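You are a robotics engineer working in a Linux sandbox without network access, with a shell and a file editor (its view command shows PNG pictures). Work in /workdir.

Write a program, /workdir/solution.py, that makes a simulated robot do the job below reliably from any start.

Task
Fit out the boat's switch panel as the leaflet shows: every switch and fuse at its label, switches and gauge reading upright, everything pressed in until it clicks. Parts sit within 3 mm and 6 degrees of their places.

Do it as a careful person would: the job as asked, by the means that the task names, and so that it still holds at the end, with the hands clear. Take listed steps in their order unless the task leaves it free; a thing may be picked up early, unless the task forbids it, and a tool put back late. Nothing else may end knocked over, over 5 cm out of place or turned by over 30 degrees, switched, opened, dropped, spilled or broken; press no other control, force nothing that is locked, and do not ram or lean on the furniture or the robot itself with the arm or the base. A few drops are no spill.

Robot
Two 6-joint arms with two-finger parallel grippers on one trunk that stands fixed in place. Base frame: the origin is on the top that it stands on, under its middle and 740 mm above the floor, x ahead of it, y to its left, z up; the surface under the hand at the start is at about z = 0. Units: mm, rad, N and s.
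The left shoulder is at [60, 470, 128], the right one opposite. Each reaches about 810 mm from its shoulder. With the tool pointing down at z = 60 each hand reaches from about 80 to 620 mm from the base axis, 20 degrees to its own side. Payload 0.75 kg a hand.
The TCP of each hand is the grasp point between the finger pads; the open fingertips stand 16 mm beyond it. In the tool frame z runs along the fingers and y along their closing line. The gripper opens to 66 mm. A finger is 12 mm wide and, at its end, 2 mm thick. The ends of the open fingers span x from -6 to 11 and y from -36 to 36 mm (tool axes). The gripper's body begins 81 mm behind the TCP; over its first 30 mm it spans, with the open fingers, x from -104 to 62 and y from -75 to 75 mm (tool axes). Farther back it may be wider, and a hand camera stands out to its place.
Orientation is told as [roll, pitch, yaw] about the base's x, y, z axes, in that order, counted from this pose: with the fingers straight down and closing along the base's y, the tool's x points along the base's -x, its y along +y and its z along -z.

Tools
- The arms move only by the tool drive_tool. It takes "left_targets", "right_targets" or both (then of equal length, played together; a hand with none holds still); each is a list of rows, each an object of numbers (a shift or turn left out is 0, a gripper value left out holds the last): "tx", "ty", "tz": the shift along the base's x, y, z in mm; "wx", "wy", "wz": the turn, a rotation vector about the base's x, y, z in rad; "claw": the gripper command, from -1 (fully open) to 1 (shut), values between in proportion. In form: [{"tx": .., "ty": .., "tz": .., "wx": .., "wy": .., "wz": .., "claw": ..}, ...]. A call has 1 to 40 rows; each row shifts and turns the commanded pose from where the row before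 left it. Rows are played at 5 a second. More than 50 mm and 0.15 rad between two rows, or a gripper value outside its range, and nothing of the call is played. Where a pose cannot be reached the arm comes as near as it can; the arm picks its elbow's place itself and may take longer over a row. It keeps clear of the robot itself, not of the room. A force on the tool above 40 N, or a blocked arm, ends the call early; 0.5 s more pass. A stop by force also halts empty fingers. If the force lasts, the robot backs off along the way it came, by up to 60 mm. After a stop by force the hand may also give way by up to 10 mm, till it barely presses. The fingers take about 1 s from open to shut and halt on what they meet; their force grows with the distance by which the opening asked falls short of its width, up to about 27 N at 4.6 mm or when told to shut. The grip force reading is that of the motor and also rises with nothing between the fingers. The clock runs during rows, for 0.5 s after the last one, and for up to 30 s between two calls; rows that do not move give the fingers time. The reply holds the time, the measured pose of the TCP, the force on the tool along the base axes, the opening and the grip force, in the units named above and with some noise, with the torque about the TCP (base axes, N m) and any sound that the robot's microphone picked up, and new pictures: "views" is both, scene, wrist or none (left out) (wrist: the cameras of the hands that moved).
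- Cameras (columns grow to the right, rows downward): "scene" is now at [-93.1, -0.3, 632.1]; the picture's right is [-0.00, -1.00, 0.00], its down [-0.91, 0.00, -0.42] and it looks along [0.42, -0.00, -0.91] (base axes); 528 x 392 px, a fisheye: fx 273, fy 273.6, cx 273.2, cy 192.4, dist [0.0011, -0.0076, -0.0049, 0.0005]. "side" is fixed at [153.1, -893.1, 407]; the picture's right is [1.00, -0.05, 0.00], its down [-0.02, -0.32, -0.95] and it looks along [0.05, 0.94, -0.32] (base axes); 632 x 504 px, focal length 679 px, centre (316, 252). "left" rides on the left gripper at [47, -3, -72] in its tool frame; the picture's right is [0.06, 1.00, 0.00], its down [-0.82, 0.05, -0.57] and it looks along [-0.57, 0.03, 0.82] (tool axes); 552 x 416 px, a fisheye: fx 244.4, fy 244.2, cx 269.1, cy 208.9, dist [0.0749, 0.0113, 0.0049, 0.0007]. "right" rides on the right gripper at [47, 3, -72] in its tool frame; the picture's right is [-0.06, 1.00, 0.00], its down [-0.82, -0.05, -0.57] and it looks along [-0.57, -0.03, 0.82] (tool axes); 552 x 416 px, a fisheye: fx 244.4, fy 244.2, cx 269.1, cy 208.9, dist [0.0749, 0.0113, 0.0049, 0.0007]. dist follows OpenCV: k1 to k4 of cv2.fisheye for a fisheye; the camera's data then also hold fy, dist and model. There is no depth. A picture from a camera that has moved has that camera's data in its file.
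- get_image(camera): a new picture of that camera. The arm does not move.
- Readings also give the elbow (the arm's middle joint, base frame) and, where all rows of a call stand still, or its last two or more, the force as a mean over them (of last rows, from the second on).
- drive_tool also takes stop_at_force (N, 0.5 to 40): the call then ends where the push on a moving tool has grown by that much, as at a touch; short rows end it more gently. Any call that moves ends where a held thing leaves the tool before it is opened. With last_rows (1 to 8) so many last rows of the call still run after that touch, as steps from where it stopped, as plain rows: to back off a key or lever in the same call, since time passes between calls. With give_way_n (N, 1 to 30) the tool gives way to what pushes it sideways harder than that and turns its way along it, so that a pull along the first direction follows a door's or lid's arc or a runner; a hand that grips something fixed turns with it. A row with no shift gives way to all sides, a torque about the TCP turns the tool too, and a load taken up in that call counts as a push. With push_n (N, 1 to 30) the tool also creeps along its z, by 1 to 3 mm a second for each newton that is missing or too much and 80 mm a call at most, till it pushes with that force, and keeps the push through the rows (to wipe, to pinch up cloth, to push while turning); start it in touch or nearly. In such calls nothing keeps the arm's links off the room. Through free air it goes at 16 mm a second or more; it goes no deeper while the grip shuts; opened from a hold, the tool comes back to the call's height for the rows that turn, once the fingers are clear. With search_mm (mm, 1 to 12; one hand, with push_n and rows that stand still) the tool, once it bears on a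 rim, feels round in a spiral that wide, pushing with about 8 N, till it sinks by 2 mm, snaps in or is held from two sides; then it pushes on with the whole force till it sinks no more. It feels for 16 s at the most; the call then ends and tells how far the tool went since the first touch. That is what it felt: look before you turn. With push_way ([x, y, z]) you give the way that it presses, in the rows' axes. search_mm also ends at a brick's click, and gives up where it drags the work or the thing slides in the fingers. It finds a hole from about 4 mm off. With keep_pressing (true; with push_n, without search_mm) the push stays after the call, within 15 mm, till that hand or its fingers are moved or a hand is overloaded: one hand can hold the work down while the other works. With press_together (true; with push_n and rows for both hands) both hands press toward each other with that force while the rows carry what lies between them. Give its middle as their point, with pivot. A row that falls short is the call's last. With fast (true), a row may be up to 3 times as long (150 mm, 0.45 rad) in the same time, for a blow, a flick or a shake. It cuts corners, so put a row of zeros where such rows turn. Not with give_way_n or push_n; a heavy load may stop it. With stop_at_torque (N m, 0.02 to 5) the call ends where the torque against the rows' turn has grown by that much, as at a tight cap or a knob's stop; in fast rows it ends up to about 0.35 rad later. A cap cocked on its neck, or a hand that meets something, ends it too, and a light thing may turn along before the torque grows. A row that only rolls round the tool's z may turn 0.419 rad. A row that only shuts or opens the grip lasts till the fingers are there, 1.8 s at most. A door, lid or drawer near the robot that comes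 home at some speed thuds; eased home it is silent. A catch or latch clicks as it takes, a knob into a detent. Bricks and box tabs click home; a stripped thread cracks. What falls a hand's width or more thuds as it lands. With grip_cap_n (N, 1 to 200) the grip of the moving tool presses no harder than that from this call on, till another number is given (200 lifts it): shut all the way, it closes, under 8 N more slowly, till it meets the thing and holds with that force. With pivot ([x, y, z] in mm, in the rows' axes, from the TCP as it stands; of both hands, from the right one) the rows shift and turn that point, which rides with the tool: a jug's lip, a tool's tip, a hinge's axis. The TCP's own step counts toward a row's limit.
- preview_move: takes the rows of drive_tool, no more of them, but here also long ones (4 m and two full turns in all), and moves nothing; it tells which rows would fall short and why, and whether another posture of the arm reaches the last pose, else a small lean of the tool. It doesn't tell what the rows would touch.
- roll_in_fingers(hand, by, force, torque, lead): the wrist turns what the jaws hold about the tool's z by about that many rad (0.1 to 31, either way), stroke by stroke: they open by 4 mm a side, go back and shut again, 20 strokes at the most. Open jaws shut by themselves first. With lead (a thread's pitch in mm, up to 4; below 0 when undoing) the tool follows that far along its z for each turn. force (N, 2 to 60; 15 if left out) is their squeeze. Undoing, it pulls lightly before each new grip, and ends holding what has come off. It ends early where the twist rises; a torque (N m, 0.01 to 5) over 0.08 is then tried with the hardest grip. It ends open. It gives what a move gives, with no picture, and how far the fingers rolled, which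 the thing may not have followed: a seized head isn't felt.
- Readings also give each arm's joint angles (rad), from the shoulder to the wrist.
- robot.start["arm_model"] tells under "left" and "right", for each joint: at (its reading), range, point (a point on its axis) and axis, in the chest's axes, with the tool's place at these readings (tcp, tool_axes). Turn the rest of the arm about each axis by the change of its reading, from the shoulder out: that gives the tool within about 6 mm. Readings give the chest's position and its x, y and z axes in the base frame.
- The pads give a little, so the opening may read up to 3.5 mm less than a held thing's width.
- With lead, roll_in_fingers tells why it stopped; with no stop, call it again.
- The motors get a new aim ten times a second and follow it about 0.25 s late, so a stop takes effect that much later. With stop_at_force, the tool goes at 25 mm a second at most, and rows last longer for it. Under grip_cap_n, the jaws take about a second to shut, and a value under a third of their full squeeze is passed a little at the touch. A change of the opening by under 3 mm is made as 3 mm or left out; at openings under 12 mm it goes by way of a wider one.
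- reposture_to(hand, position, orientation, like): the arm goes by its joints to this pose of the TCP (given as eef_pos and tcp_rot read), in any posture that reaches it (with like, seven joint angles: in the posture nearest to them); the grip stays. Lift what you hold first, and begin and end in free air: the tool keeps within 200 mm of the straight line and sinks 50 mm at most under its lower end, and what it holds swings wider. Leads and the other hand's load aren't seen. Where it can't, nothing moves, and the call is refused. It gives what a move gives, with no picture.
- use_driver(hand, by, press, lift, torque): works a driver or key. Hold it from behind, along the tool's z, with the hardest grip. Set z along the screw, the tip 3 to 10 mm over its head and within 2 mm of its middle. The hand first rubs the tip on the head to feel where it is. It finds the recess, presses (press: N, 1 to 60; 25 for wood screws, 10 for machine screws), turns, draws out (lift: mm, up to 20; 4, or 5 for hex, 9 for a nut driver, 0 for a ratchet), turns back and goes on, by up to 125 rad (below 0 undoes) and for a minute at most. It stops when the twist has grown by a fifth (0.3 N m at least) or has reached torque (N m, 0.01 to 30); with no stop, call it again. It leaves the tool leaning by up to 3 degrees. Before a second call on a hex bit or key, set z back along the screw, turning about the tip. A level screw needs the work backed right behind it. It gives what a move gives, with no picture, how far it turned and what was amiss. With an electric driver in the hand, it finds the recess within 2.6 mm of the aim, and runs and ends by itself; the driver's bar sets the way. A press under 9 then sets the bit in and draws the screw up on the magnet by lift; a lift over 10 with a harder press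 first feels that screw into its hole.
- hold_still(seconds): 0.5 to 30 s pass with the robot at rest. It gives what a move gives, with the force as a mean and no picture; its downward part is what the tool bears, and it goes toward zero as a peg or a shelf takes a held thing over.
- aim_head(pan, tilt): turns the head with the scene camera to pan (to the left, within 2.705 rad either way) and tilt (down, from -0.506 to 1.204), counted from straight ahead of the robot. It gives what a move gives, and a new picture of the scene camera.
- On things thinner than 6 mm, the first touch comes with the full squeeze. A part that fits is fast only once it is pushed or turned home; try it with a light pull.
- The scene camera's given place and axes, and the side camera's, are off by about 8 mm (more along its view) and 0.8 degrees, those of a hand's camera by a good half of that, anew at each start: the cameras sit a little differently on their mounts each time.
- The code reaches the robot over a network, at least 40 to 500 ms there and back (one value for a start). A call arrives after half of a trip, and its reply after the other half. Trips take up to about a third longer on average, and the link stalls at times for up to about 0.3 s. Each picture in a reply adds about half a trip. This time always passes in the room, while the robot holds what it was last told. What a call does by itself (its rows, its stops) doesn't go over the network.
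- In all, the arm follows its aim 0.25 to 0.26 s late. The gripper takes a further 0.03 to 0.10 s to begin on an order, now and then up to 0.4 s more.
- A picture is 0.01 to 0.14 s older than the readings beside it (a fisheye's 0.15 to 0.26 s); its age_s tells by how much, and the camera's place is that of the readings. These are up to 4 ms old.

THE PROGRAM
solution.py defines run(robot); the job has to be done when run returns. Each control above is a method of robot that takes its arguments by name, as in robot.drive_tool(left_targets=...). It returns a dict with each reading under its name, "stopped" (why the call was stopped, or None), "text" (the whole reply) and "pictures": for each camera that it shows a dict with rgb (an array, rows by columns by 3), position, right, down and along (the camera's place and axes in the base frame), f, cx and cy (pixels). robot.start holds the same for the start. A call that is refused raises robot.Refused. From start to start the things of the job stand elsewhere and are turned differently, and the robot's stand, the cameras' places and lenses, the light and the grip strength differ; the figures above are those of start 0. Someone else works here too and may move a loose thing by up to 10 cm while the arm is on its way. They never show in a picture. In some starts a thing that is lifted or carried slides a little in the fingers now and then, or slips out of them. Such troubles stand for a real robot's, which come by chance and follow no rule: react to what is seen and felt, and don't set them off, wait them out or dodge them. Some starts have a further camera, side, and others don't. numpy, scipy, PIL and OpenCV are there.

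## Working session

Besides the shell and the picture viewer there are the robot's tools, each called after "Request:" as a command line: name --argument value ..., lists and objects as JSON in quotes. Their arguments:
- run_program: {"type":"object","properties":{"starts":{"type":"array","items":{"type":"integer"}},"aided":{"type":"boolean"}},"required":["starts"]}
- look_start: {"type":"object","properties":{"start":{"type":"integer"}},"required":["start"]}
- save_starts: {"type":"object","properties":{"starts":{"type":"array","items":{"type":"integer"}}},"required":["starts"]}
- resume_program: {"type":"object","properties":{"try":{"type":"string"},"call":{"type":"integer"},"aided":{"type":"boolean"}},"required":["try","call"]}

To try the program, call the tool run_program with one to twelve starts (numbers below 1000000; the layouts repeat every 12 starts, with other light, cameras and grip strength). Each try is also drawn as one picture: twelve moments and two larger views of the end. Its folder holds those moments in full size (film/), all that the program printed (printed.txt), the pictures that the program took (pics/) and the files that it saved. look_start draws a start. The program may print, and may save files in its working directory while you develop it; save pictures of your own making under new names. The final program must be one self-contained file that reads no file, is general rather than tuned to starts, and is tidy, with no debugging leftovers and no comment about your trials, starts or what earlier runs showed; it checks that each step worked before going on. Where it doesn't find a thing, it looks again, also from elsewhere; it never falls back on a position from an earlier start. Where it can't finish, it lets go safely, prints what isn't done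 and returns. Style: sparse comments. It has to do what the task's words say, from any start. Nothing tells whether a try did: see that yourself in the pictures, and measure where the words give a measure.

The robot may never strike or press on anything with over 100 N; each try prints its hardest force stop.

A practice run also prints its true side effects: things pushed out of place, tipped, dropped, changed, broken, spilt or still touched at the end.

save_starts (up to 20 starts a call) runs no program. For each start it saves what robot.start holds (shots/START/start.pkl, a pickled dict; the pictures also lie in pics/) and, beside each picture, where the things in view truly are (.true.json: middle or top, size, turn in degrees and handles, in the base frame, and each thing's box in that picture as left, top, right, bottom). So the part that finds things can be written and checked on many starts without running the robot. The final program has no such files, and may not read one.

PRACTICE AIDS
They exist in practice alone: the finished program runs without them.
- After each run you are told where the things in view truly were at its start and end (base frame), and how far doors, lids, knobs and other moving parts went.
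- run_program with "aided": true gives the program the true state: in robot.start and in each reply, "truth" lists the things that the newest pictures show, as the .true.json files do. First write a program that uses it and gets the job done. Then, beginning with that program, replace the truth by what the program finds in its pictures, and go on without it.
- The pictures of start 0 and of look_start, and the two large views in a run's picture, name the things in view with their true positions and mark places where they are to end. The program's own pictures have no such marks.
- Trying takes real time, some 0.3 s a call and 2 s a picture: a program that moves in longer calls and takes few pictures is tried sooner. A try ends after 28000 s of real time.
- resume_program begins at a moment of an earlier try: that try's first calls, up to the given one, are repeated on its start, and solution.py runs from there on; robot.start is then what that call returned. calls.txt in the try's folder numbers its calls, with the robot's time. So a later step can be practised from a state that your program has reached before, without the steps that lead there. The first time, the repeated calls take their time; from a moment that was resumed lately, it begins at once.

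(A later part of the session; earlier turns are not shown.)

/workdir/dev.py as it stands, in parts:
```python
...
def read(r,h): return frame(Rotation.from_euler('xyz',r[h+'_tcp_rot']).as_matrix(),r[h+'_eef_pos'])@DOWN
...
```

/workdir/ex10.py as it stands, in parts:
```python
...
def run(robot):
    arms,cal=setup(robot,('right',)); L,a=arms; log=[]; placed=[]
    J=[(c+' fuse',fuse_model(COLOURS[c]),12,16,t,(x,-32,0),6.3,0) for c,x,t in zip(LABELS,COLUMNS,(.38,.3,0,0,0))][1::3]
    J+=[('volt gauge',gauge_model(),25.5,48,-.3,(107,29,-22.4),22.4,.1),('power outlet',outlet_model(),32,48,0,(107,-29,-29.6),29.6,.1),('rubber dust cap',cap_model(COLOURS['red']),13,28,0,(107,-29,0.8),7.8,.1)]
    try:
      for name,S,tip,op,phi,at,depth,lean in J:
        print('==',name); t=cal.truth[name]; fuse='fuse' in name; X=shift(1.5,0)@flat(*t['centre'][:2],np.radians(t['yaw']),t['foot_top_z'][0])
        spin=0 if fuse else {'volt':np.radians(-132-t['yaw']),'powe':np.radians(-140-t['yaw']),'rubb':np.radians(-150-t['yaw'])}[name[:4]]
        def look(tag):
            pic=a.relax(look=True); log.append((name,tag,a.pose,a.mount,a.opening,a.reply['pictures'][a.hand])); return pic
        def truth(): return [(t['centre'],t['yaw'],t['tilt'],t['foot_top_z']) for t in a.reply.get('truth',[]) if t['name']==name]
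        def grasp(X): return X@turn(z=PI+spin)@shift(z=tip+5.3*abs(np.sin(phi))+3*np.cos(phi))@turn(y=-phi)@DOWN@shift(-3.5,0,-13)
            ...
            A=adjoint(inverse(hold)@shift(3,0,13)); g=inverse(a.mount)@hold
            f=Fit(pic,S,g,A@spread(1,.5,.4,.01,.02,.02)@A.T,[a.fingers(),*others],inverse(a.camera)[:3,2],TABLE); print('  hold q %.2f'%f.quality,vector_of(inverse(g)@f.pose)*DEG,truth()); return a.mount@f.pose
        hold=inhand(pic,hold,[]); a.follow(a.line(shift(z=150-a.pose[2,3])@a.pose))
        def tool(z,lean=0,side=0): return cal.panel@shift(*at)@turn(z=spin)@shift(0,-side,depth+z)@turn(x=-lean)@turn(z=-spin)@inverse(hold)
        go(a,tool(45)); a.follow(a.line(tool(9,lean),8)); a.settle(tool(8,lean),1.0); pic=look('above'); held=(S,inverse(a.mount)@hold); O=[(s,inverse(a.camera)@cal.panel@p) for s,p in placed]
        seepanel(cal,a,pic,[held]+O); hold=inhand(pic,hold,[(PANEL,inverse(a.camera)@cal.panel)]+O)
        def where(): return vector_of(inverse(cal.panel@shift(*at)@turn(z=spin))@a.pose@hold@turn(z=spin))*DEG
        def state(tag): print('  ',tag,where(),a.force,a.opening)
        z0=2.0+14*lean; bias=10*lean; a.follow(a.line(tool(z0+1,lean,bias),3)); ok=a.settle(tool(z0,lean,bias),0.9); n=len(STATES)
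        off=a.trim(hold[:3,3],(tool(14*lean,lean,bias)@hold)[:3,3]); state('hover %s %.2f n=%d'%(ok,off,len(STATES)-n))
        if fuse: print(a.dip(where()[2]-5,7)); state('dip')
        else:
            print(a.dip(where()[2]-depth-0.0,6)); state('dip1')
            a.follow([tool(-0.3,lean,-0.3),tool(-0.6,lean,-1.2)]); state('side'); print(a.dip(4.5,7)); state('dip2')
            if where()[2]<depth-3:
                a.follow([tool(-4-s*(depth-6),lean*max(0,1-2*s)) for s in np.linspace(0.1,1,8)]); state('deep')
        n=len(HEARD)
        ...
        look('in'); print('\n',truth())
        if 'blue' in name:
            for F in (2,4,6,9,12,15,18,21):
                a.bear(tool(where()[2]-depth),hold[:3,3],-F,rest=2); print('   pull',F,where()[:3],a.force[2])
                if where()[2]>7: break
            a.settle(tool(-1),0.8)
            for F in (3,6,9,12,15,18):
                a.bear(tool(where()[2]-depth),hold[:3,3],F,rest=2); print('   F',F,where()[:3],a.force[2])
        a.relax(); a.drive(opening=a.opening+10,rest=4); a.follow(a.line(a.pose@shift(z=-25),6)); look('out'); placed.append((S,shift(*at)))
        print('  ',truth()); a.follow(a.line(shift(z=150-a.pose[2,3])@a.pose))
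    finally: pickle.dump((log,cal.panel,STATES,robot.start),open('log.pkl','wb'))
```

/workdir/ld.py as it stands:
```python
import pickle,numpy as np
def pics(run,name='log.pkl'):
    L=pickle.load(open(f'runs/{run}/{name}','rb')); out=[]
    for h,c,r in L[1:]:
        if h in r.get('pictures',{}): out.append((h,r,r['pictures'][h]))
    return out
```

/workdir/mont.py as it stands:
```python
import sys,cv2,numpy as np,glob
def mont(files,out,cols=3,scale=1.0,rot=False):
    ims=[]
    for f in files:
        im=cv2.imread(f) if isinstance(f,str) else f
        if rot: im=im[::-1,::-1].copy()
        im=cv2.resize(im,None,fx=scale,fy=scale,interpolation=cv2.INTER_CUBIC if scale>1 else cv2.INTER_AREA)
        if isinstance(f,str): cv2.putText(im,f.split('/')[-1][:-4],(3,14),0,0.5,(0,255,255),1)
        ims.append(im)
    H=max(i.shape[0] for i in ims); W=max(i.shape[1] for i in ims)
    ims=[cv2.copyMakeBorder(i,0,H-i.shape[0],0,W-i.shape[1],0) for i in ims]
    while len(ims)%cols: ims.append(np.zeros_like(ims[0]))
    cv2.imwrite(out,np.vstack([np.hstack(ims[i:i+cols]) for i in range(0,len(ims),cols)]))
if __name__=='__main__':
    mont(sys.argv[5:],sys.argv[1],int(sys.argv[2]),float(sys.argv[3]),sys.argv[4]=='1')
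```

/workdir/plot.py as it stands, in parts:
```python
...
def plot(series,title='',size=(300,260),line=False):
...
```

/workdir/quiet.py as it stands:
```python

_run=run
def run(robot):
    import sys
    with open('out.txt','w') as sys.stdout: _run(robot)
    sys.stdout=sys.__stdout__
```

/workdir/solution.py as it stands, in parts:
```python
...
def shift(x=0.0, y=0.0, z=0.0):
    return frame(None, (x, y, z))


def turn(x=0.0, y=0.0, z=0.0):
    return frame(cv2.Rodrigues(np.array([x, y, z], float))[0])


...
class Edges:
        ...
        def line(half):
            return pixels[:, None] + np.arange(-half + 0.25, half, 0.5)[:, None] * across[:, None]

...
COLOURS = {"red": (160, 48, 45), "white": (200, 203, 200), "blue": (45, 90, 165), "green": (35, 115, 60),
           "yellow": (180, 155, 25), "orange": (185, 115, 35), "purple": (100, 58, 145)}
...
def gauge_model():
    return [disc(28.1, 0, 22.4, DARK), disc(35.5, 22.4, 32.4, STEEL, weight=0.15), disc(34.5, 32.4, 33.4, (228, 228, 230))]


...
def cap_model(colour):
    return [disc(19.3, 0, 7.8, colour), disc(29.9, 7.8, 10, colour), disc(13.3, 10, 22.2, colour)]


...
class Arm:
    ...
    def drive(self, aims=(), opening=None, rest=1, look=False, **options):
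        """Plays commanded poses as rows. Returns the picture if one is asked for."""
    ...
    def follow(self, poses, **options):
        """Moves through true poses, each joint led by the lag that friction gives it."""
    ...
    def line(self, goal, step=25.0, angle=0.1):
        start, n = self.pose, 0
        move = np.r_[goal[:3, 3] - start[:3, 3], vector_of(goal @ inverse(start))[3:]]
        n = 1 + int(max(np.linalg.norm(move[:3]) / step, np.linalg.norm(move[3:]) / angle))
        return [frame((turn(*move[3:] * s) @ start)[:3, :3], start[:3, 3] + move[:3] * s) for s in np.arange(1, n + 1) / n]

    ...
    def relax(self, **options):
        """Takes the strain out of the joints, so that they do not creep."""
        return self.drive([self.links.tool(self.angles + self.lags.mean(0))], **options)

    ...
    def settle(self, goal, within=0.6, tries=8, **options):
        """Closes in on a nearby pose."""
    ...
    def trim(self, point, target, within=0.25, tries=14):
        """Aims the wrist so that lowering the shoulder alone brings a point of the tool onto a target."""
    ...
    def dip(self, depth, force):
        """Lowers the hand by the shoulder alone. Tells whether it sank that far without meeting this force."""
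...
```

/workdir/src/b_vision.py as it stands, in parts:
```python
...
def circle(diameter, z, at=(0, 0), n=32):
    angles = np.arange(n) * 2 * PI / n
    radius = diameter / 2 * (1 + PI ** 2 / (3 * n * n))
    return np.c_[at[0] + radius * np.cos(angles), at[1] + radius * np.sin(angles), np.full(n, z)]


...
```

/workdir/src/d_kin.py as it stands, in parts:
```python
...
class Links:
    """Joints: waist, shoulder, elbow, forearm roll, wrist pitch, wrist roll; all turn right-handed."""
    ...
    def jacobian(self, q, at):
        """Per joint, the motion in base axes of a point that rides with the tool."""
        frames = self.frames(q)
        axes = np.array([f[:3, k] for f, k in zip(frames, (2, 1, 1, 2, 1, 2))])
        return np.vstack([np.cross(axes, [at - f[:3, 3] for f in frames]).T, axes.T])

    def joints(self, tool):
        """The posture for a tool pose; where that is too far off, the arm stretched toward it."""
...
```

```bash
cd /workdir && cat runs/019_start0/out.txt | tr -s ' ' | cut -c1-330 | grep -v "^panel"
```

```text
[ 0.38 0.33 -0.23 -1.65 -0.3 -5.12]
== purple fuse
pre q 0.80 [ 1.34 1.35 -0.1 -0.01 0. 0.96]
grip 3.8 [ 0.33 0.37 -0.59 0.1 0.18 -0.31]
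 pull stand 2 2.08 [ 2.4 1.3 -5.1]
 hold q 0.77 [ 0.64 -0.25 -0.34 0.05 -0.19 -0.27] [([282.0, -270.0, 56.0], -93.0, 1, [46.0, 65.0])]
 hold q 0.65 [ 0.09 0.08 0.03 -0.03 0.15 0.08] [([183.0, 31.0, 73.0], -90.0, 1, [63.0, 83.0])]
 hover True 0.15 n=12 [-0.29 -0.06 7.7 0.48 0.18 -0.27] [ 1.2 2. -2. ] 3.8
False
 dip [-1.05 0.04 5.57 0.16 0.33 -0.62] [-1. -6.2 9.8] 3.8
 F 3 [-0.8 0.01 5.35 0.1 0.27 -0.21] 6.11
 F 6 [ 0.66 -0.23 4.19 0.56 -0.07 0.33] 7.64
 F 9 [ 0.99 -0.26 3.78 0.5 -0.13 0.4 ] 13.07
 F 12 [ 0.99 -0.25 3.71 0.72 -0.14 0.51] 15.41
 F 15 [ 0.98 -0.16 3.72 0.88 -0.16 0.58] 21.98
 F 18 [ 0.57 0.21 3.75 1.21 -0.18 0.76] 21.14
 F 21 [ 0.99 0.3 3.47 1.36 -0.42 0.77] 18.97
 F 24 [ 1.38 0.04 3.1 1.62 -0.62 1.03] 23.54
 w [ 1.43 -0.05 2.94] w [ 1.4 -0.1 2.93] w [1.46 0.01 2.93] w [ 1.45 -0.02 2.93] w [ 1.45 -0.02 2.93] w [1.36 0.09 2.84] w [1.33 0.09 2.84] w [1.28 0.03 2.83] w [1.28 0.03 2.83] w [1.28 0.03 2.83]
 [([183.0, 29.0, 62.0], -90.0, 1, [52.0, 71.0])]
 [([183.0, 29.0, 62.0], -90.0, 1, [52.0, 71.0])]
== blue fuse
pre q 0.88 [ 1.08 1.15 -0.04 -0.01 0.01 0.71]
grip 3.8 [ 0.02 0.26 0.01 0.13 0.01 -0.13]
 pull stand 2 0.41 [ 1.2 -0.2 -5.4]
 pull stand 4 3.21 [ 0.8 -0.1 -8.2]
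 hold q 0.88 [-1.01 -0.17 0.08 0.07 0.16 0.06] [([182.0, -257.0, 58.0], -94.0, 1, [48.0, 68.0])]
 hold q 0.48 [0.23 0.29 0.1 0.04 0.11 0.12] [([183.0, -95.0, 73.0], -90.0, 0, [64.0, 83.0])]
 hover True 0.25 n=1 [-0.53 0.32 8.46 -0.2 -0.16 -0.2 ] [-2.4 -5.5 -1.9] 3.8
True
 dip [-0.77 0.39 5.66 -0.48 -0.65 -0.21] [-2.9 -9.5 7.5] 3.8
 F 3 [-0.81 0.37 5.66 -0.29 -0.38 -0.09] 14.66
 F 6 [-1.29 0.33 5.66 -0.14 -0.05 -0.07] 13.89
 F 9 [-1.17 0.29 5.57 -0.03 -0.12 0.04] 17.44
 F 12 [-1.16 0.33 5.5 0.25 -0.2 0.22] 17.92
 F 15 [-0.55 0.42 3.71 0.24 -0.2 0.22] 21.27
 F 18 [-0.56 0.57 3.62 0.36 -0.21 0.23] 26.73
 *** heard: snap ['heard']
 F 21 [ 0.25 0.38 0.53 0.39 -0.44 0.35] 26.77
 w [0.25 0.39 0.53] w [0.15 0.39 0.43] w [0.21 0.34 0.42] w [0.18 0.35 0.43] w [0.07 0.4 0.34] w [0.06 0.4 0.33] w [0.04 0.39 0.32] w [0.01 0.4 0.22] w [-0.03 0.4 0.22] w [-0.03 0.4 0.22]
 [([183.0, -96.0, 59.0], -90.0, 0, [49.0, 68.0])]
 pull 2 [-0.09 0.35 0.27] -4.89
 pull 4 [0.01 0.24 0.37] -11.04
 pull 6 [-0.02 0.24 0.37] -11.42
 pull 9 [-0.02 0.24 0.37] -14.93
 pull 12 [-0.07 0.29 0.45] -18.57
 pull 15 [-0.07 0.28 0.75] -23.51
 pull 18 [-0.15 0.33 1.32] -23.76
 pull 21 [-0.66 0.42 4.82] -22.17
 *** heard: pop ['heard']
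 F 3 [-0.11 0.33 5.06] 12.9
 F 6 [0.57 0.32 3.67] 14.91
 F 9 [0.57 0.38 3.48] 18.17
 *** heard: snap ['heard']
 F 12 [0.7 0.25 1.11] 18.37
 F 15 [ 0.85 0.34 -0.09] 23.56
 F 18 [ 0.57 0.43 -0.7 ] 30.08
 [([183.0, -96.0, 59.0], -90.0, 0, [49.0, 68.0])]
== volt gauge
pre q 0.52 [ 0.41 1.88 -0.1 -0.02 0.02 0. ]
grip 34.2 [-0.11 0.02 1.56 -0.03 0.1 -0.22]
 hold q 0.52 [-0.18 -0.08 -0.2 0.08 0.34 0.09] [([161.0, -347.0, 51.0], -104.0, 1, [34.0, 68.0])]
 hold q 0.48 [-0.1 0.04 -0.09 0.06 0.19 0.03] [([246.0, -150.0, 73.0], -90.0, 6, [53.0, 92.0])]
 hover True 0.27 n=7 [-0.75 -0.7 26.93 -5.96 0.31 0.1 ] [ 1.8 2.1 -1.4] 34.2
True
 dip1 [ 0.01 -2.26 21.6 -6.28 -0.36 0.04] [-2.1 -3.4 2.4] 34.2
 side [-0.11 -0.21 19.65 -5.98 0.19 0.07] [ 6.9 13.7 -1. ] 34.2
True
 dip2 [ 0.01 -0.76 13.7 -6.34 -0.36 -0.06] [-3. -3.5 1.6] 34.2
 deep [-0.07 -0.5 2.84 -0.25 0.06 0.14] [1.5 2.6 4.4] 34.2
 F 3 [-0.17 -0.39 1.36 -0.15 -0.01 0.18] 4.1
 F 6 [-0.23 -0.35 -0.97 -0.13 0.22 0.08] 10.28
 F 9 [-0.54 -0.27 -1.78 -0.13 0.28 0.08] 17.7
 F 12 [-0.62 -0.27 -1.89 -0.12 0.4 0.03] 23.11
 F 15 [-0.63 -0.19 -1.88 -0.01 0.39 0.07] 26.45
 F 18 [-0.63 -0.19 -1.88 -0.01 0.39 0.07] 30.35
 F 21 [-0.58 -0.28 -1.88 -0.01 0.39 0.07] 35.14
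 F 24 [-0.62 -0.28 -1.89 -0.01 0.45 0.01] 39.77

 [([244.0, -148.0, 41.0], -90.0, 0, [24.0, 58.0])]
 *** heard: snap ['heard']
 [([244.0, -148.0, 41.0], -90.0, 0, [24.0, 58.0])]
== power outlet
pre q 0.74 [ 1.81 1.13 -0.16 0.11 0.09 -0. ]
grip 34.6 [-0.55 -1.26 -0.5 -0.17 -0.31 -0.04]
 hold q 0.64 [0.57 0.92 0.19 0.16 0.19 0.04] [([224.0, -339.0, 59.0], -101.0, 1, [39.0, 80.0])]
 hold q 0.30 [-0.28 0.44 -0.07 0.39 0.36 0.04] [([188.0, -149.0, 75.0], -90.0, 6, [53.0, 97.0])]
 hover True 0.30 n=2 [-0.69 -1.37 33.44 -5.75 0.3 -0.09] [ 1.2 2.7 -1.1] 34.6
True
 dip1 [-0.19 -1.37 29.05 -5.58 -0.3 -0.11] [ 0.3 -0.5 4.6] 34.6
 side [-0.06 0.67 31.15 -5.7 0.23 -0.2 ] [ 5.5 11.9 -1.1] 34.2
True
 dip2 [ 0.45 0.04 25.26 -5.7 -0.3 0.02] [-0.3 -1.4 2.4] 34.6
 deep [-0.18 -0.26 1.82 -0.02 0.06 -0.03] [0.6 1.1 5.1] 34.6
 F 3 [ 0.18 -0.23 0.92 -0.02 0.06 -0.03] 6.76
 F 6 [-0.3 -0.13 0.52 -0.01 0.23 -0.02] 16.16
 F 9 [-0.72 0.51 -0.08 0.07 0.46 -0.01] 18.18
 F 12 [-0.58 0.49 -0.18 0.07 0.46 -0.01] 20.92
 F 15 [-0.49 0.67 -0.37 0.18 0.44 0.28] 22.1
 *** heard: snap ['heard']
 F 18 [-0.59 0.1 -1.77 0.3 0.55 0.29] 22.83

 [([186.0, -148.0, 38.0], -87.0, 0, [18.0, 57.0])]
 [([186.0, -148.0, 38.0], -87.0, 0, [18.0, 57.0])]
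== rubber dust cap
pre q 1.00 [ 1.61 -1.05 -0.68 -0.1 0.02 0. ]
grip 11.8 [-0.17 -0.51 0.18 -0.12 -0.11 -0.06]
 hold q 0.65 [-0.18 0.34 -0.27 -0.18 0.19 -0.02] [([336.0, -349.0, 47.0], -66.0, 0, [36.0, 59.0])]
 hold q 0.87 [ 0.58 -0.28 0.02 0.43 -0. -0.06] [([186.0, -150.0, 76.0], -91.0, 6, [63.0, 89.0])]
 hover True 0.10 n=6 [-0.33 -1.38 11.78 -5.99 0.36 -0.01] [ 1.5 3.9 -1.5] 12.5
True
 dip1 [ 0.28 -0.7 8.16 -5.39 0.02 -0.01] [-2.2 -4. 0.3] 12.5
 side [ 0. 1.82 7.87 -5.51 -0.09 -0.02] [ 5.4 11.7 0.6] 12.5
True
 dip2 [ 0.55 0.16 4.25 -5.31 -0.29 -0.07] [-1.5 -2. 4.4] 12.5
 deep [ 0.4 0.12 1.52 -0.04 -0.05 -0.18] [ 0.3 -2.7 2.1] 12.5
 F 3 [ 0.25 0.29 1.13 0.08 0.06 -0.06] 5.16
 F 6 [0.35 0.37 1.03 0.1 0.28 0.11] 13.22
 F 9 [0.35 0.37 0.93 0.1 0.28 0.11] 16.44
 F 12 [0.36 0.47 0.94 0.1 0.28 0.11] 17.16
 *** heard: snap ['heard']
 F 15 [ 0.2 0.08 -0.07 0.11 0.34 0.23] 17.53

 [([186.0, -148.0, 61.0], -91.0, 0, [49.0, 72.0])]
 [([186.0, -148.0, 61.0], -90.0, 0, [49.0, 72.0])]
```

```bash
cd /workdir && python - <<'E'
s=open('ex10.py').read()
s=s.replace("[1::3]","[4:]").replace("J+=[('volt gauge',gauge_model(),25.5,48,-.3,(107,29,-22.4),22.4,.1),(","J+=[(").replace(",('rubber dust cap',cap_model(COLOURS['red']),13,28,0,(107,-29,0.8),7.8,.1)]","]").replace("29.6,.1)","29.6,0)")
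a=s.index("        z0=2.0+14*lean"); b=s.index("        a.relax(); a.drive(opening=a.opening+10")
s=s[:a]+'''        up=cal.panel@turn(z=spin)
        for dx,dy in [(x,0) for x in (0,.4,.8,1.2,1.7,-.4,-.8,-1.2,-1.7)]+[(0,y) for y in (.4,.8,1.2,1.7,-.4,-.8,-1.2,-1.7)]+[(0,0)]:
            D=shift(*(up[:3,:3]@(dx,dy,0))); z0=5.5 if fuse else 2.5
            a.follow(a.line(D@tool(z0+1),3)); ok=a.settle(D@tool(z0),0.9); off=a.trim(hold[:3,3],(D@tool(-.5)@hold)[:3,3],0.2)
            tr=[]
            for k in range(7 if fuse else 3):
                ok=a.dip(1.6,5); tr.append(where()[:3])
                if not ok or where()[2]<2: break
            print((dx,dy),'%.2f'%off,ok,' '.join('%.1f,%.1f,%.1f'%tuple(t) for t in tr[-4:]),'F %.0f'%a.force[2])
            a.relax(); a.follow([shift(z=z)@a.pose for z in (1.5,3,4.5)])
        look('end'); print(truth()); a.settle(tool(1),0.6); a.dip(4,5)
'''+s[b:]
open('ex11.py','w').write(s)
E
cat src/[a-e]_*.py exlib.py ex11.py quiet.py > solution.py
```

```text
(no output)
```

Request:
run_program --starts '[0]' --aided true

```text
start 0: the program ran to its end; ended at 1019 s after 799 calls; force stops 0; side effects: none; picture: runs/020_start0/film.png
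truly, at the start (base frame, mm): red rocker switch middle [89.0, 114.0, 18.0], turned -53.0 degrees; white rocker switch middle [100.0, 169.0, 18.0], turned -85.0 degrees; blue rocker switch middle [118.0, 238.0, 18.0], turned -56.0 degrees; green rocker switch middle [321.0, 84.0, 18.0], turned -105.0 degrees; yellow rocker switch middle [329.0, 135.0, 18.0], turned -108.0 degrees; orange fuse middle [214.0, -266.0, 17.0], turned -94.0 degrees; purple fuse middle [281.0, -271.0, 17.0], turned -94.0 degrees; red fuse middle [146.0, -262.0, 17.0], turned -94.0 degrees; yellow fuse middle [248.0, -269.0, 17.0], turned -94.0 degrees; blue fuse middle [180.0, -264.0, 17.0], turned -94.0 degrees; volt gauge middle [164.0, -344.0, 17.0], turned -104.0 degrees; power outlet middle [223.0, -339.0, 20.0], turned -101.0 degrees; rubber dust cap middle [336.0, -349.0, 12.0], turned -66.0 degrees; switch panel leaflet middle [488.0, -34.0, 133.0], turned -96.0 degrees; fuse stand middle [214.0, -266.0, 7.0], turned -4.0 degrees
truly, at the end (base frame, mm): red rocker switch middle [89.0, 114.0, 18.0], turned -53.0 degrees; white rocker switch middle [100.0, 169.0, 18.0], turned -85.0 degrees; blue rocker switch middle [118.0, 238.0, 18.0], turned -56.0 degrees; green rocker switch middle [321.0, 84.0, 18.0], turned -105.0 degrees; yellow rocker switch middle [329.0, 135.0, 18.0], turned -108.0 degrees; orange fuse middle [215.0, -265.0, 17.0], turned -94.0 degrees; purple fuse middle [282.0, -270.0, 17.0], turned -94.0 degrees; red fuse middle [147.0, -260.0, 17.0], turned -94.0 degrees; yellow fuse middle [249.0, -268.0, 17.0], turned -95.0 degrees; blue fuse middle [183.0, -95.0, 63.0], turned -91.0 degrees; volt gauge middle [164.0, -344.0, 17.0], turned -104.0 degrees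; power outlet middle [188.0, -144.0, 61.0], turned -79.0 degrees; rubber dust cap middle [336.0, -349.0, 12.0], turned -66.0 degrees; fuse stand middle [215.0, -265.0, 7.0], turned -5.0 degrees; switch panel leaflet middle [488.0, -34.0, 133.0], turned -96.0 degrees
```

```bash
cd /workdir && cat runs/020_start0/out.txt | tr -s ' ' | cut -c1-200 | grep -v "^panel"
```

```text
[ 0.35 0.23 -0.09 -1.59 -0.32 -5.2 ]
== blue fuse
pre q 0.85 [ 1.63 0.87 -0.05 -0.02 0.01 0.43]
grip 3.8 [-0.42 0.05 -0.07 -0. -0. 0.02]
 pull stand 2 0.50 [ 1.3 2.8 -3.9]
 pull stand 4 2.31 [ 0.2 0.8 -8.1]
 hold q 0.84 [ 0.16 0.04 -0.14 0.15 0.13 -0.02] [([181.0, -262.0, 55.0], -94.0, 1, [46.0, 65.0])]
 hold q 0.68 [ 0.05 0.14 0.14 -0.05 0.02 0.36] [([183.0, -96.0, 72.0], -90.0, 0, [62.0, 81.0])]
(0, 0) 0.19 False -0.1,-0.2,10.1 0.6,-1.7,7.7 0.6,-1.8,7.8 F 3
(0.4, 0) 0.16 False -0.7,0.2,11.3 F 2
(0.8, 0) 0.18 False -0.7,1.4,12.3 F 5
(1.2, 0) 0.15 False 1.1,0.3,8.7 1.1,0.2,7.9 F 6
(1.7, 0) 0.34 False 1.8,1.9,9.8 2.0,1.7,7.6 2.2,1.7,7.6 F 8
(-0.4, 0) 0.17 False -1.1,0.7,9.2 -0.8,2.2,7.4 -0.8,2.2,7.4 -1.0,2.3,7.4 F 10
(-0.8, 0) 0.77 False -1.4,1.9,10.5 -1.3,2.4,9.4 -1.4,2.4,7.6 -1.8,2.3,7.6 F 8
(-1.2, 0) 0.23 False -2.2,-0.2,10.9 -1.8,-0.2,8.8 -1.6,-0.4,7.1 -1.5,0.3,6.7 F 7
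(-1.7, 0) 0.21 False -2.7,0.7,11.4 -1.2,0.3,8.6 -1.0,0.4,7.4 -0.8,0.4,6.5 F 6
(0, 0.4) 0.19 False -0.2,0.4,8.4 -0.3,0.5,7.5 F 7
(0, 0.8) 1.20 False -0.5,2.3,9.6 F 6
(0, 1.2) 0.21 False -1.0,1.4,10.4 -0.4,0.0,7.1 -0.5,0.2,7.0 F 5
(0, 1.7) 0.17 False -0.8,1.8,9.5 -1.0,1.5,8.5 -1.2,1.8,7.6 -1.5,1.9,7.6 F 7
(0, -0.4) 0.21 False -1.4,-0.0,10.2 -1.1,0.2,8.6 -1.0,0.4,7.1 -1.0,0.3,6.5 F 8
(0, -0.8) 0.13 False -1.1,-0.9,10.6 -1.5,-0.7,8.0 -1.3,0.1,6.8 F 7
(0, -1.2) 0.21 False -1.1,-1.3,9.7 -1.7,-1.4,7.3 -2.3,-1.2,7.3 F 12
(0, -1.7) 0.18 False -1.9,-1.3,7.5 -2.3,-1.1,7.5 -2.2,-1.4,7.5 -2.2,-1.3,7.5 F 11
(0, 0) 0.69 False -1.3,0.2,9.1 -1.5,0.2,7.3 -1.7,0.5,6.8 F 13
[([183.0, -94.0, 69.0], -90.0, 1, [59.0, 78.0])]
 [([183.0, -95.0, 63.0], -91.0, 1, [53.0, 72.0])]
== power outlet
pre q 0.76 [ 1.83 0.77 -0.23 0.11 0.06 -0. ]
grip 34.6 [-0.46 0.02 -0.92 0.13 0.05 0.38]
 hold q 0.66 [-0.26 0.13 0.09 0.09 0.08 -0.01] [([222.0, -340.0, 57.0], -101.0, 0, [37.0, 76.0])]
 hold q 0.26 [-0.05 0.2 -0.09 0.11 0.03 0.05] [([185.0, -147.0, 75.0], -90.0, 0, [55.0, 95.0])]
(0, 0) 1.85 False 1.0,1.4,29.2 1.0,1.1,29.0 F 1
(0.4, 0) 0.35 False -0.7,-0.0,32.3 -1.5,-0.2,30.0 -2.6,-0.5,29.1 F 7
(0.8, 0) 0.90 True 0.3,-1.4,31.8 -0.7,-1.8,30.3 -0.8,-0.1,26.6 F -0
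(1.2, 0) 0.57 True 0.2,-0.4,32.2 -1.1,-0.9,30.2 -0.8,-0.6,29.1 F 3
(1.7, 0) 0.15 True 1.3,-0.6,30.8 1.7,-0.8,29.3 0.3,-0.7,28.9 F 2
(-0.4, 0) 0.13 True -1.7,0.7,30.3 -1.3,0.4,26.8 -1.0,0.5,24.2 F 2
(-0.8, 0) 0.58 True -2.1,-0.7,32.8 -2.0,-0.9,30.4 -1.9,-0.8,28.0 F -0
(-1.2, 0) 0.18 True -1.7,-0.3,30.1 -2.4,-0.5,28.2 -1.8,-0.3,26.3 F 2
(-1.7, 0) 0.45 False -1.7,-1.7,30.7 -2.0,-1.7,29.7 -2.8,-1.5,28.8 F 6
(0, 0.4) 0.20 True -0.1,-0.1,30.6 -0.8,-0.5,29.4 -0.9,-0.6,27.9 F 4
(0, 0.8) 0.26 True -0.8,0.3,32.1 -0.3,0.4,30.3 -0.1,0.4,29.0 F 3
(0, 1.2) 0.07 False -0.3,0.8,30.7 -0.2,0.6,29.3 0.2,0.3,28.5 F 6
(0, 1.7) 0.15 True -1.4,1.9,32.1 -0.6,2.1,30.6 -0.6,2.3,29.3 F 2
(0, -0.4) 0.14 False 0.3,-1.9,30.5 0.6,-1.8,29.2 0.4,-1.9,29.1 F 9
(0, -0.8) 0.20 True -0.4,-0.9,31.0 0.0,-0.3,28.9 -0.6,-0.5,27.9 F 4
(0, -1.2) 0.18 False -0.6,-0.9,30.7 -0.2,-1.0,28.1 -0.3,-0.9,28.1 F 4
(0, -1.7) 0.22 True -1.0,-0.1,32.1 0.4,0.5,29.4 0.2,1.1,28.8 F 5
(0, 0) 0.20 True -0.6,1.1,31.3 -1.1,1.2,29.1 -1.8,0.8,27.9 F 2
[([189.0, -147.0, 70.0], -88.0, 6, [48.0, 91.0])]
 [([188.0, -144.0, 61.0], -79.0, 17, [35.0, 87.0])]
```

```bash
cd /workdir && export OMP_NUM_THREADS=1 && cat plot.py && cat > t7.py <<'E'
from dev import *
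log,P,ST,start=pickle.load(open('runs/020_start0/log.pkl','rb'))
L=Links(start,'right'); ST=[s for s in ST if s[0]=='right']
C=np.array([L.joints(s[1]) for s in ST]); Q=np.array([L.joints(s[2]) for s in ST]); R=np.array([s[2][:3,3] for s in ST])
idx=[i for i in range(1,len(ST)) if abs(R[i,1]+96)<25 and R[i,2]<100 and np.abs(Q[i]-Q[i-1]).max()<0.03]
ims=[]
for j in range(6):
    im=np.full((420,520,3),255,np.uint8); x=(C[idx,j]-Q[np.array(idx)-1,j])*1e3; y=(Q[idx,j]-Q[np.array(idx)-1,j])*1e3
    x0={1:-15,2:-6}.get(j,0); k=7 if j in(1,2) else 14
    for g in range(-60,60,5): cv2.line(im,(int(260+(g-x0)*k),0),(int(260+(g-x0)*k),420),(0,0,0) if g==0 else (220,220,220)); cv2.line(im,(0,int(210-g*14)),(520,int(210-g*14)),(0,0,0) if g==0 else (220,220,220))
    for n,(a,b) in enumerate(zip(x,y)): cv2.circle(im,(int(260+(a-x0)*k),int(210-b*14)),2,(255*n//len(x),0,255-255*n//len(x)),-1)
    cv2.putText(im,'joint %d'%j,(5,20),0,0.7,(0,0,0),2); ims.append(im)
mont(ims,'v/a.png',3)
for i in idx[40:62]: print(i,((C[i]-Q[i-1])*1e3).round(1),((Q[i]-Q[i-1])*1e3).round(1))
E
python t7.py
```

```text
import cv2,numpy as np
COL=[(0,0,220),(0,160,0),(220,0,0),(180,160,0),(0,0,0),(200,0,200),(0,140,255),(120,120,120)]
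def plot(series,title='',size=(300,260),line=False):
    im=np.full((size[1],size[0],3),255,np.uint8); A=np.vstack([np.c_[x,y] for x,y in series]); lo,hi=A.min(0),A.max(0); sp=hi-lo+1e-9
    f=lambda p:np.round(np.c_[10+(p[:,0]-lo[0])/sp[0]*(size[0]-20),size[1]-18-(p[:,1]-lo[1])/sp[1]*(size[1]-40)]).astype(np.int32)
    z=f(np.zeros((1,2)))[0]; cv2.line(im,(0,int(z[1])),(size[0],int(z[1])),(210,210,210)); cv2.line(im,(int(z[0]),0),(int(z[0]),size[1]),(210,210,210))
    for i,(x,y) in enumerate(series):
        P=f(np.c_[x,y])
        if line: cv2.polylines(im,[P],False,COL[i%8],1,cv2.LINE_AA)
        for p in P: cv2.circle(im,tuple(map(int,p)),2,COL[i%8],-1)
    cv2.putText(im,f'{title} y {lo[1]:.3g}..{hi[1]:.3g}',(3,13),0,0.42,(0,0,0),1,cv2.LINE_AA); cv2.putText(im,f'x {lo[0]:.3g}..{hi[0]:.3g}',(3,size[1]-4),0,0.42,(0,0,0),1,cv2.LINE_AA)
    cv2.rectangle(im,(0,0),(size[0]-1,size[1]-1),(150,150,150)); return im
64 [-1.5 -2.4 -8.7 -0.4  0.8 -3.7] [ 0.1  1.8  0.2 -3.7 -0.8  1.6]
65 [-1.5 -4.  -8.7 -0.4  0.8 -3.7] [ 0.1  0.4 -0.2  0.  -0.2  0.1]
66 [-1.5 -2.1 -8.7 -0.4  0.8 -3.7] [-0.2  0.5 -0.4  0.  -0.1 -0.2]
67 [-1.5 -0.3 -8.7 -0.4  0.8 -3.7] [ 0.6  0.   0.3 -1.6 -2.7  1.2]
68 [ -1.5 -17.2  -8.7  -0.4   0.8  -3.7] [-0.3 -0.   0.4  0.  -0.4 -1.3]
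69 [ -1.2 -34.1 -24.3  -0.4  17.2  -2.5] [  0.1 -12.4  -0.1  -3.4   7.7   1.6]
70 [ -1.4   7.9 -20.6   9.5  11.2  -6.4] [ 0.   7.8 -2.5  2.1  4.3 -0.7]
71 [-1.5  1.4 -8.7  7.4  0.8 -3.7] [-0.2  3.9  0.2  1.2  0.2 -0.7]
72 [-1.5  0.4 -8.7  9.7  0.8 -3.7] [ 0.2  1.7  0.6  8.3  0.5 -3.2]
73 [ -1.5   0.2 -17.2  -6.6   0.8   1.2] [-0.3  5.6 -4.8 -4.2  2.5  1.4]
74 [ -1.5 -16.4  -6.8  -0.1  -3.9  -2.7] [-0.6  0.4 -0.2  0.5 -2.1 -0.9]
75 [ -1.5 -16.4  -6.8   3.6   0.8  -2.7] [-0.3 -1.5  2.1  0.5 -2.6 -0.6]
76 [ -1.5 -16.4  -6.8   4.3   0.8  -2.7] [ 0.  -0.1 -0.2 -0.   0.3  0. ]
77 [ -1.5 -16.4  -6.8   5.5   0.8  -2.7] [-0.1 -0.3  0.4  0.  -0.1 -0.1]
78 [ -1.5 -16.4  -6.8   6.8   0.8  -2.7] [0. 0. 0. 0. 0. 0.]
79 [ -1.5 -16.4  -6.8   8.    0.8  -2.7] [ 0.2  0.4 -0.8  5.5  0.6 -2. ]
80 [ -1.5 -16.4  -6.8  -6.3   0.8  -2.7] [-0.9  0.2  0.2 -9.  -0.3  0.7]
81 [ -1.5 -16.4  -6.8  11.5   0.8  -2.7] [ 0.5 -0.7  1.4  5.  -2.8  0.4]
82 [ -1.5 -16.4  -6.8   4.2   4.5  -2.7] [0. 0. 0. 0. 0. 0.]
83 [ -1.5 -16.4  -6.8   4.2   5.5  -2.7] [ 0.2 -0.2  0.7  0.  -0.5  0.1]
84 [-1.5 -0.9 -6.8  4.2  2.4 -2.7] [-0.4  0.7 -0.6  2.9  1.6 -1.6]
85 [-1.5  0.9 -6.8  4.2  2.4 -2.7] [-0.2 -0.3  1.2  0.  -0.9 -0.2]
```

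View /workdir/v/a.png

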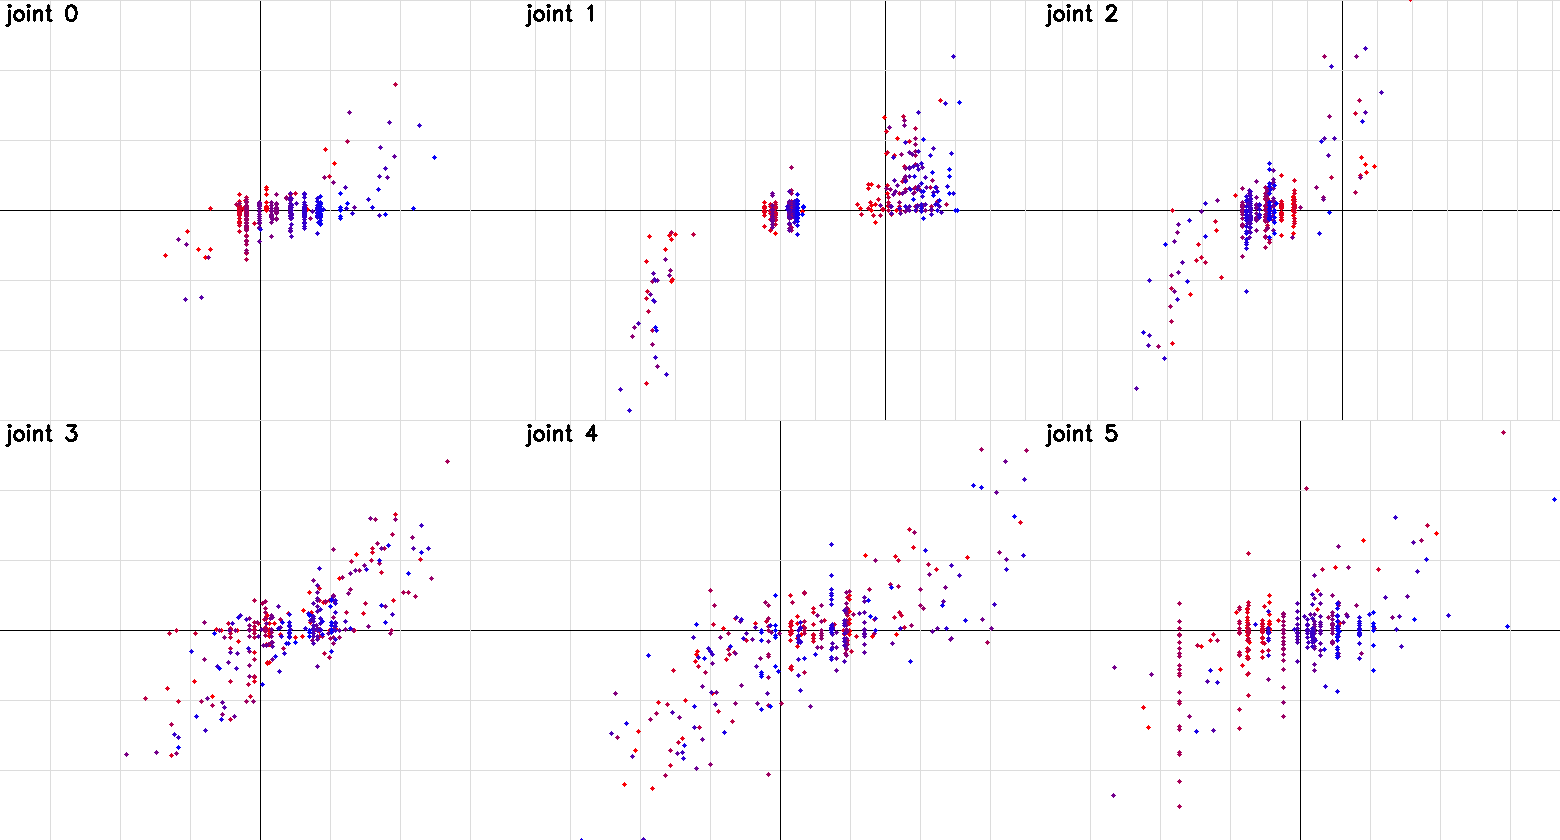

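```bash
cd /workdir && export OMP_NUM_THREADS=1 && cat > t7.py <<'E'
from dev import *
log,P,ST,start=pickle.load(open('runs/020_start0/log.pkl','rb'))
L=Links(start,'right'); ST=[s for s in ST if s[0]=='right']
C=np.array([L.joints(s[1]) for s in ST]); Q=np.array([L.joints(s[2]) for s in ST]); R=np.array([s[2][:3,3] for s in ST]); JA=np.array([np.delete(s[5],2) for s in ST])
print(ST[100][5],Q[100]); sg=np.sign([np.corrcoef(JA[:,j],Q[:,j])[0,1] for j in range(6)]); print(sg)
D=(JA*sg-Q)*1e3; print(D.mean(0),D.std(0))
idx=np.array([i for i in range(1,len(ST)) if abs(R[i,1]+96)<25 and R[i,2]<100 and np.abs(Q[i]-Q[i-1]).max()<0.03]); print(D[idx].mean(0),D[idx].std(0))
E=np.array([L.tool(q)[:3,3] for q in JA*sg])-R; print('pos err',E[idx].mean(0),E[idx].std(0))
for i in range(60,100): print(i,((C[i]-JA[i-1]*sg)*1e3).round(1),((JA[i]-JA[i-1])*sg*1e3).round(0),(R[i]-R[i-1]).round(1))
E
python t7.py | tr -s ' '
```

```text
[ 1.24 0.21 0. 1.77 0.03 1.16 -0.23] [ 1.24 0.21 1.77 0.03 1.16 -0.23]
[1. 1. 1. 1. 1. 1.]
[-0.14 0.17 -0.05 0.01 0.69 -1.06] [0.76 0.78 0.89 0.9 0.99 1.12]
[-0.13 0.09 0.01 -0.29 0.71 -0.75] [0.77 0.79 0.92 0.86 0.97 1.08]
pos err [ 0.05 -0.17 -0.04] [0.29 0.24 0.31]
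60 [ -1.4 -17.3 -8.5 5.2 -7.2 -3.5] [ 0. 0. 0. 2. -7. 0.] [0.6 1.5 0. ]
61 [ -2.5 -17.1 -8.7 5.3 8.5 -5.6] [0. 0. 0. 2. 5. 0.] [-1.1 -0.7 0.1]
62 [ -1.4 -17. -9.3 -2.5 1.6 -4.1] [-2. 0. 0. 1. 0. -3.] [ 0.3 -0.2 0.1]
63 [ -0.3 -17.4 -9.1 -0.8 -1.6 -3. ] [0. 0. 0. 0. 0. 0.] [0.1 0.1 0.1]
64 [-0.4 -2.3 -9.8 -0.8 1.4 -2.1] [ 2. 2. 0. -5. 0. 3.] [ 0.6 -0.2 -0.8]
65 [-2.3 -4.1 -9.5 0.5 0.6 -3.5] [0. 0. 0. 0. 0. 0.] [ 0. 0.1 -0.1]
66 [-2.3 -1.8 -9.8 0.5 0.4 -3.5] [0. 0. 0. 0. 0. 0.] [ 0.1 0.1 -0.1]
67 [ -2.4 0.5 -10.1 0.5 0.3 -3.6] [ 0. 0. 0. 0. -3. 0.] [ 0.2 0.4 -0.1]
68 [ -1.8 -16.4 -9.8 -1.1 0.5 -2.4] [ 0. 0. 0. -2. -2. 0.] [ 0.1 -0.1 -0.1]
69 [ -1.8 -33.3 -25. 0.9 18.6 -2.5] [ 0. -11. -2. -3. 11. 0.] [ 0.2 -1.2 4.9]
70 [ -2. 7.3 -19.3 10.4 9.3 -4.7] [ 0. 7. -2. 3. 3. 0.] [-0.5 -0.2 -2.4]
71 [-2. 1.6 -7.9 7.4 0.2 -2.8] [0. 4. 0. 0. 0. 0.] [-0.2 -0.2 -1.6]
72 [-2.2 0.5 -7.7 10.8 0.4 -3.5] [ 0. 3. 0. 9. 0. -3.] [-1.6 0.2 -0.8]
73 [ -2.1 -1. -15.6 -6.2 0.9 1.3] [-2. 4. -3. -3. 4. 0.] [ 1.1 0.5 -0.9]
74 [ -0.4 -15.9 -7.1 -0.8 -5.3 -1.2] [ 0. 0. 0. 0. -4. 0.] [ 0.3 0.4 -0.1]
75 [ -1. -15.5 -7.3 3.4 1.3 -2.1] [0. 0. 0. 0. 0. 0.] [ 0. -0.1 0. ]
76 [ -1.3 -17. -5.2 4.6 -1.3 -2.6] [0. 0. 0. 0. 0. 0.] [0. 0. 0.1]
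77 [ -1.3 -17.1 -5.4 5.7 -1. -2.6] [0. 0. 2. 0. 0. 0.] [ 0. -0.1 0. ]
78 [ -1.4 -17.4 -7. 7. -1.1 -2.7] [ 0. 0. 0. 0. -2. 0.] [0. 0. 0.]
79 [ -1.4 -17.4 -7. 8.3 0.9 -2.7] [ 0. 0. 0. 7. 0. -4.] [-1. 0.5 0.1]
80 [ -1.2 -17. -7.8 -7.5 1.5 -0.7] [ -2. -2. 0. -11. -1. 2.] [ 1.9 -0.7 -0.2]
81 [ -0.1 -14.8 -7.6 12.3 2.2 -2. ] [ 0. 0. 0. 7. 0. -2.] [-1. 0.5 -0.1]
82 [ 0.4 -15.4 -6.2 3.1 3.1 0.4] [0. 0. 1. 0. 0. 0.] [0. 0. 0.]
83 [ 0.4 -15.4 -7.2 3.1 4. 0.4] [0. 0. 0. 0. 0. 0.] [-0.1 -0.1 -0.1]
84 [ 0.5 -0.2 -6.5 3.1 0.5 0.5] [0. 0. 0. 2. 0. 0.] [-0.4 0. -0.1]
85 [ 0.1 2.4 -7.1 4. 2. -1.1] [0. 0. 2. 0. 0. 0.] [ 0. -0.2 -0.2]
86 [-0. 4.6 -8. 4. 1.2 -1.3] [ 0. 5. 0. -2. 0. 0.] [ 0.5 -0.5 -2.1]
87 [-1.6 0.1 -7.4 5.9 0.8 -1.8] [0. 2. 0. 0. 0. 0.] [ 0. 0. -0.4]
88 [-1.4 -1.6 -8.4 5.4 2. -1.3] [0. 0. 0. 0. 0. 0.] [ 0. 0. -0.1]
89 [-1.4 0.7 -8.2 5.4 1.7 -1.3] [0. 0. 0. 0. 0. 0.] [-0.1 0. -0.1]
90 [-1.1 3. -7.9 5.4 1.4 -1.1] [ 0. 0. 0. 0. -2. 0.] [ 0. 0. -0.2]
91 [ -1.1 -15.2 -7.5 5.4 2.8 -1.1] [-1. 0. 0. 4. 0. 0.] [ 0. -0.1 0. ]
92 [ -0.1 -32.9 -21.4 1.4 20.1 -0.9] [ 0. -3. -5. 0. 16. 0.] [-0.3 -1.2 3.5]
93 [ 4.3 -36. 3.5 -5.3 -9.6 6.3] [ 1. -9. 3. -4. -6. 4.] [0. 0. 1.6]
94 [ 3.3 -2.3 2.2 -1.3 -6.6 2.3] [ 2. 0. 7. -5. -7. 3.] [ 0.3 -0.4 -1.8]
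95 [ 2.1 -1. -17.9 8.4 7.7 -5.4] [ 2. 2. -2. 3. 7. 0.] [-1.5 -0.7 0.4]
96 [ -1.9 -1.3 -18.7 1.2 -5.8 -3.2] [ 0. 1. -1. 0. -7. 0.] [ 0.6 2. -0.7]
97 [ -1.7 -14.2 -11.6 -1.3 -2.6 -3.3] [-2. 0. -2. 0. 0. -2.] [0.7 0.1 0.4]
98 [ -1.6 -14.9 -10. 1.7 -4.2 -3.3] [0. 0. 0. 0. 0. 0.] [0.1 0.2 0.2]
99 [ -1.6 -14.6 -11.3 1.7 -4.9 -1.3] [0. 0. 0. 0. 0. 0.] [0. 0.1 0.1]
```

```bash
cd /workdir && export OMP_NUM_THREADS=1 && cat > t7.py <<'E'
from dev import *
from plot import plot
def load(run,hand='right'):
    log,P,ST,start=pickle.load(open(f'runs/{run}/log.pkl','rb'))
    L=Links(start,hand); ST=[s for s in ST if s[0]==hand]; Q=[]
    for s in ST:
        q=(L.joints(s[2])+np.delete(s[5],2))/2; J=L.jacobian(q,s[2][:3,3])[:3]; Q.append(q+np.linalg.pinv(J)@(s[2][:3,3]-L.tool(q)[:3,3]))
    return np.array([L.joints(s[1]) for s in ST])*1e3,np.array(Q)*1e3,np.array([s[2][:3,3] for s in ST])
if __name__=='__main__':
  C,Q,R=load('020_start0'); i=np.array([i for i in range(1,len(C)) if R[i,2]>77 and abs(R[i,1]+96)<25 and R[i,2]<100]); ims=[]
  for j in range(6):
    d=Q[i,j]-Q[i-1,j]; r=C[i,j]-Q[i,j]; m=np.abs(d)<16; ims.append(plot([(d[m],r[m])],'j%d lag vs move'%j,(500,330)))
    print(j,*['[%g,%g] n=%d %.1f+-%.1f'%(a,b,k.sum(),np.median(r[k]),r[k].std()) for a,b in((-99,-5),(-5,-1.5),(1.5,5),(5,99)) for k in [(d>a)&(d<b)] if k.any()],'still',np.percentile(r[np.abs(d)<.7],[2,98]))
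  mont(ims,'v/a.png',3)
E
python t7.py | tr -s ' '
```

```text
0 [-99,-5] n=2 1.5+-0.3 [-5,-1.5] n=25 1.4+-2.4 [1.5,5] n=13 4.2+-2.7 [5,99] n=6 2.3+-2.1 still [-1.92 6.44]
1 [-99,-5] n=26 -26.1+-2.3 [-5,-1.5] n=14 -28.3+-5.6 [1.5,5] n=51 0.8+-3.5 [5,99] n=17 -2.3+-2.5 still [-17.31 7.99]
2 [-99,-5] n=16 -17.1+-2.8 [-5,-1.5] n=20 -11.6+-4.9 [1.5,5] n=19 -5.9+-5.7 [5,99] n=17 -5.5+-3.3 still [-14.88 -6.16]
3 [-99,-5] n=20 2.6+-1.7 [-5,-1.5] n=32 2.7+-2.3 [1.5,5] n=44 2.7+-2.4 [5,99] n=21 2.5+-1.8 still [-3. 7.37]
4 [-99,-5] n=45 0.8+-3.1 [-5,-1.5] n=44 1.0+-3.4 [1.5,5] n=39 3.7+-4.2 [5,99] n=36 4.2+-2.9 still [-4.19 12.39]
5 [-99,-5] n=16 0.7+-2.6 [-5,-1.5] n=43 -0.6+-4.1 [1.5,5] n=25 0.4+-3.3 [5,99] n=15 2.0+-4.6 still [-6.86 6.43]
```

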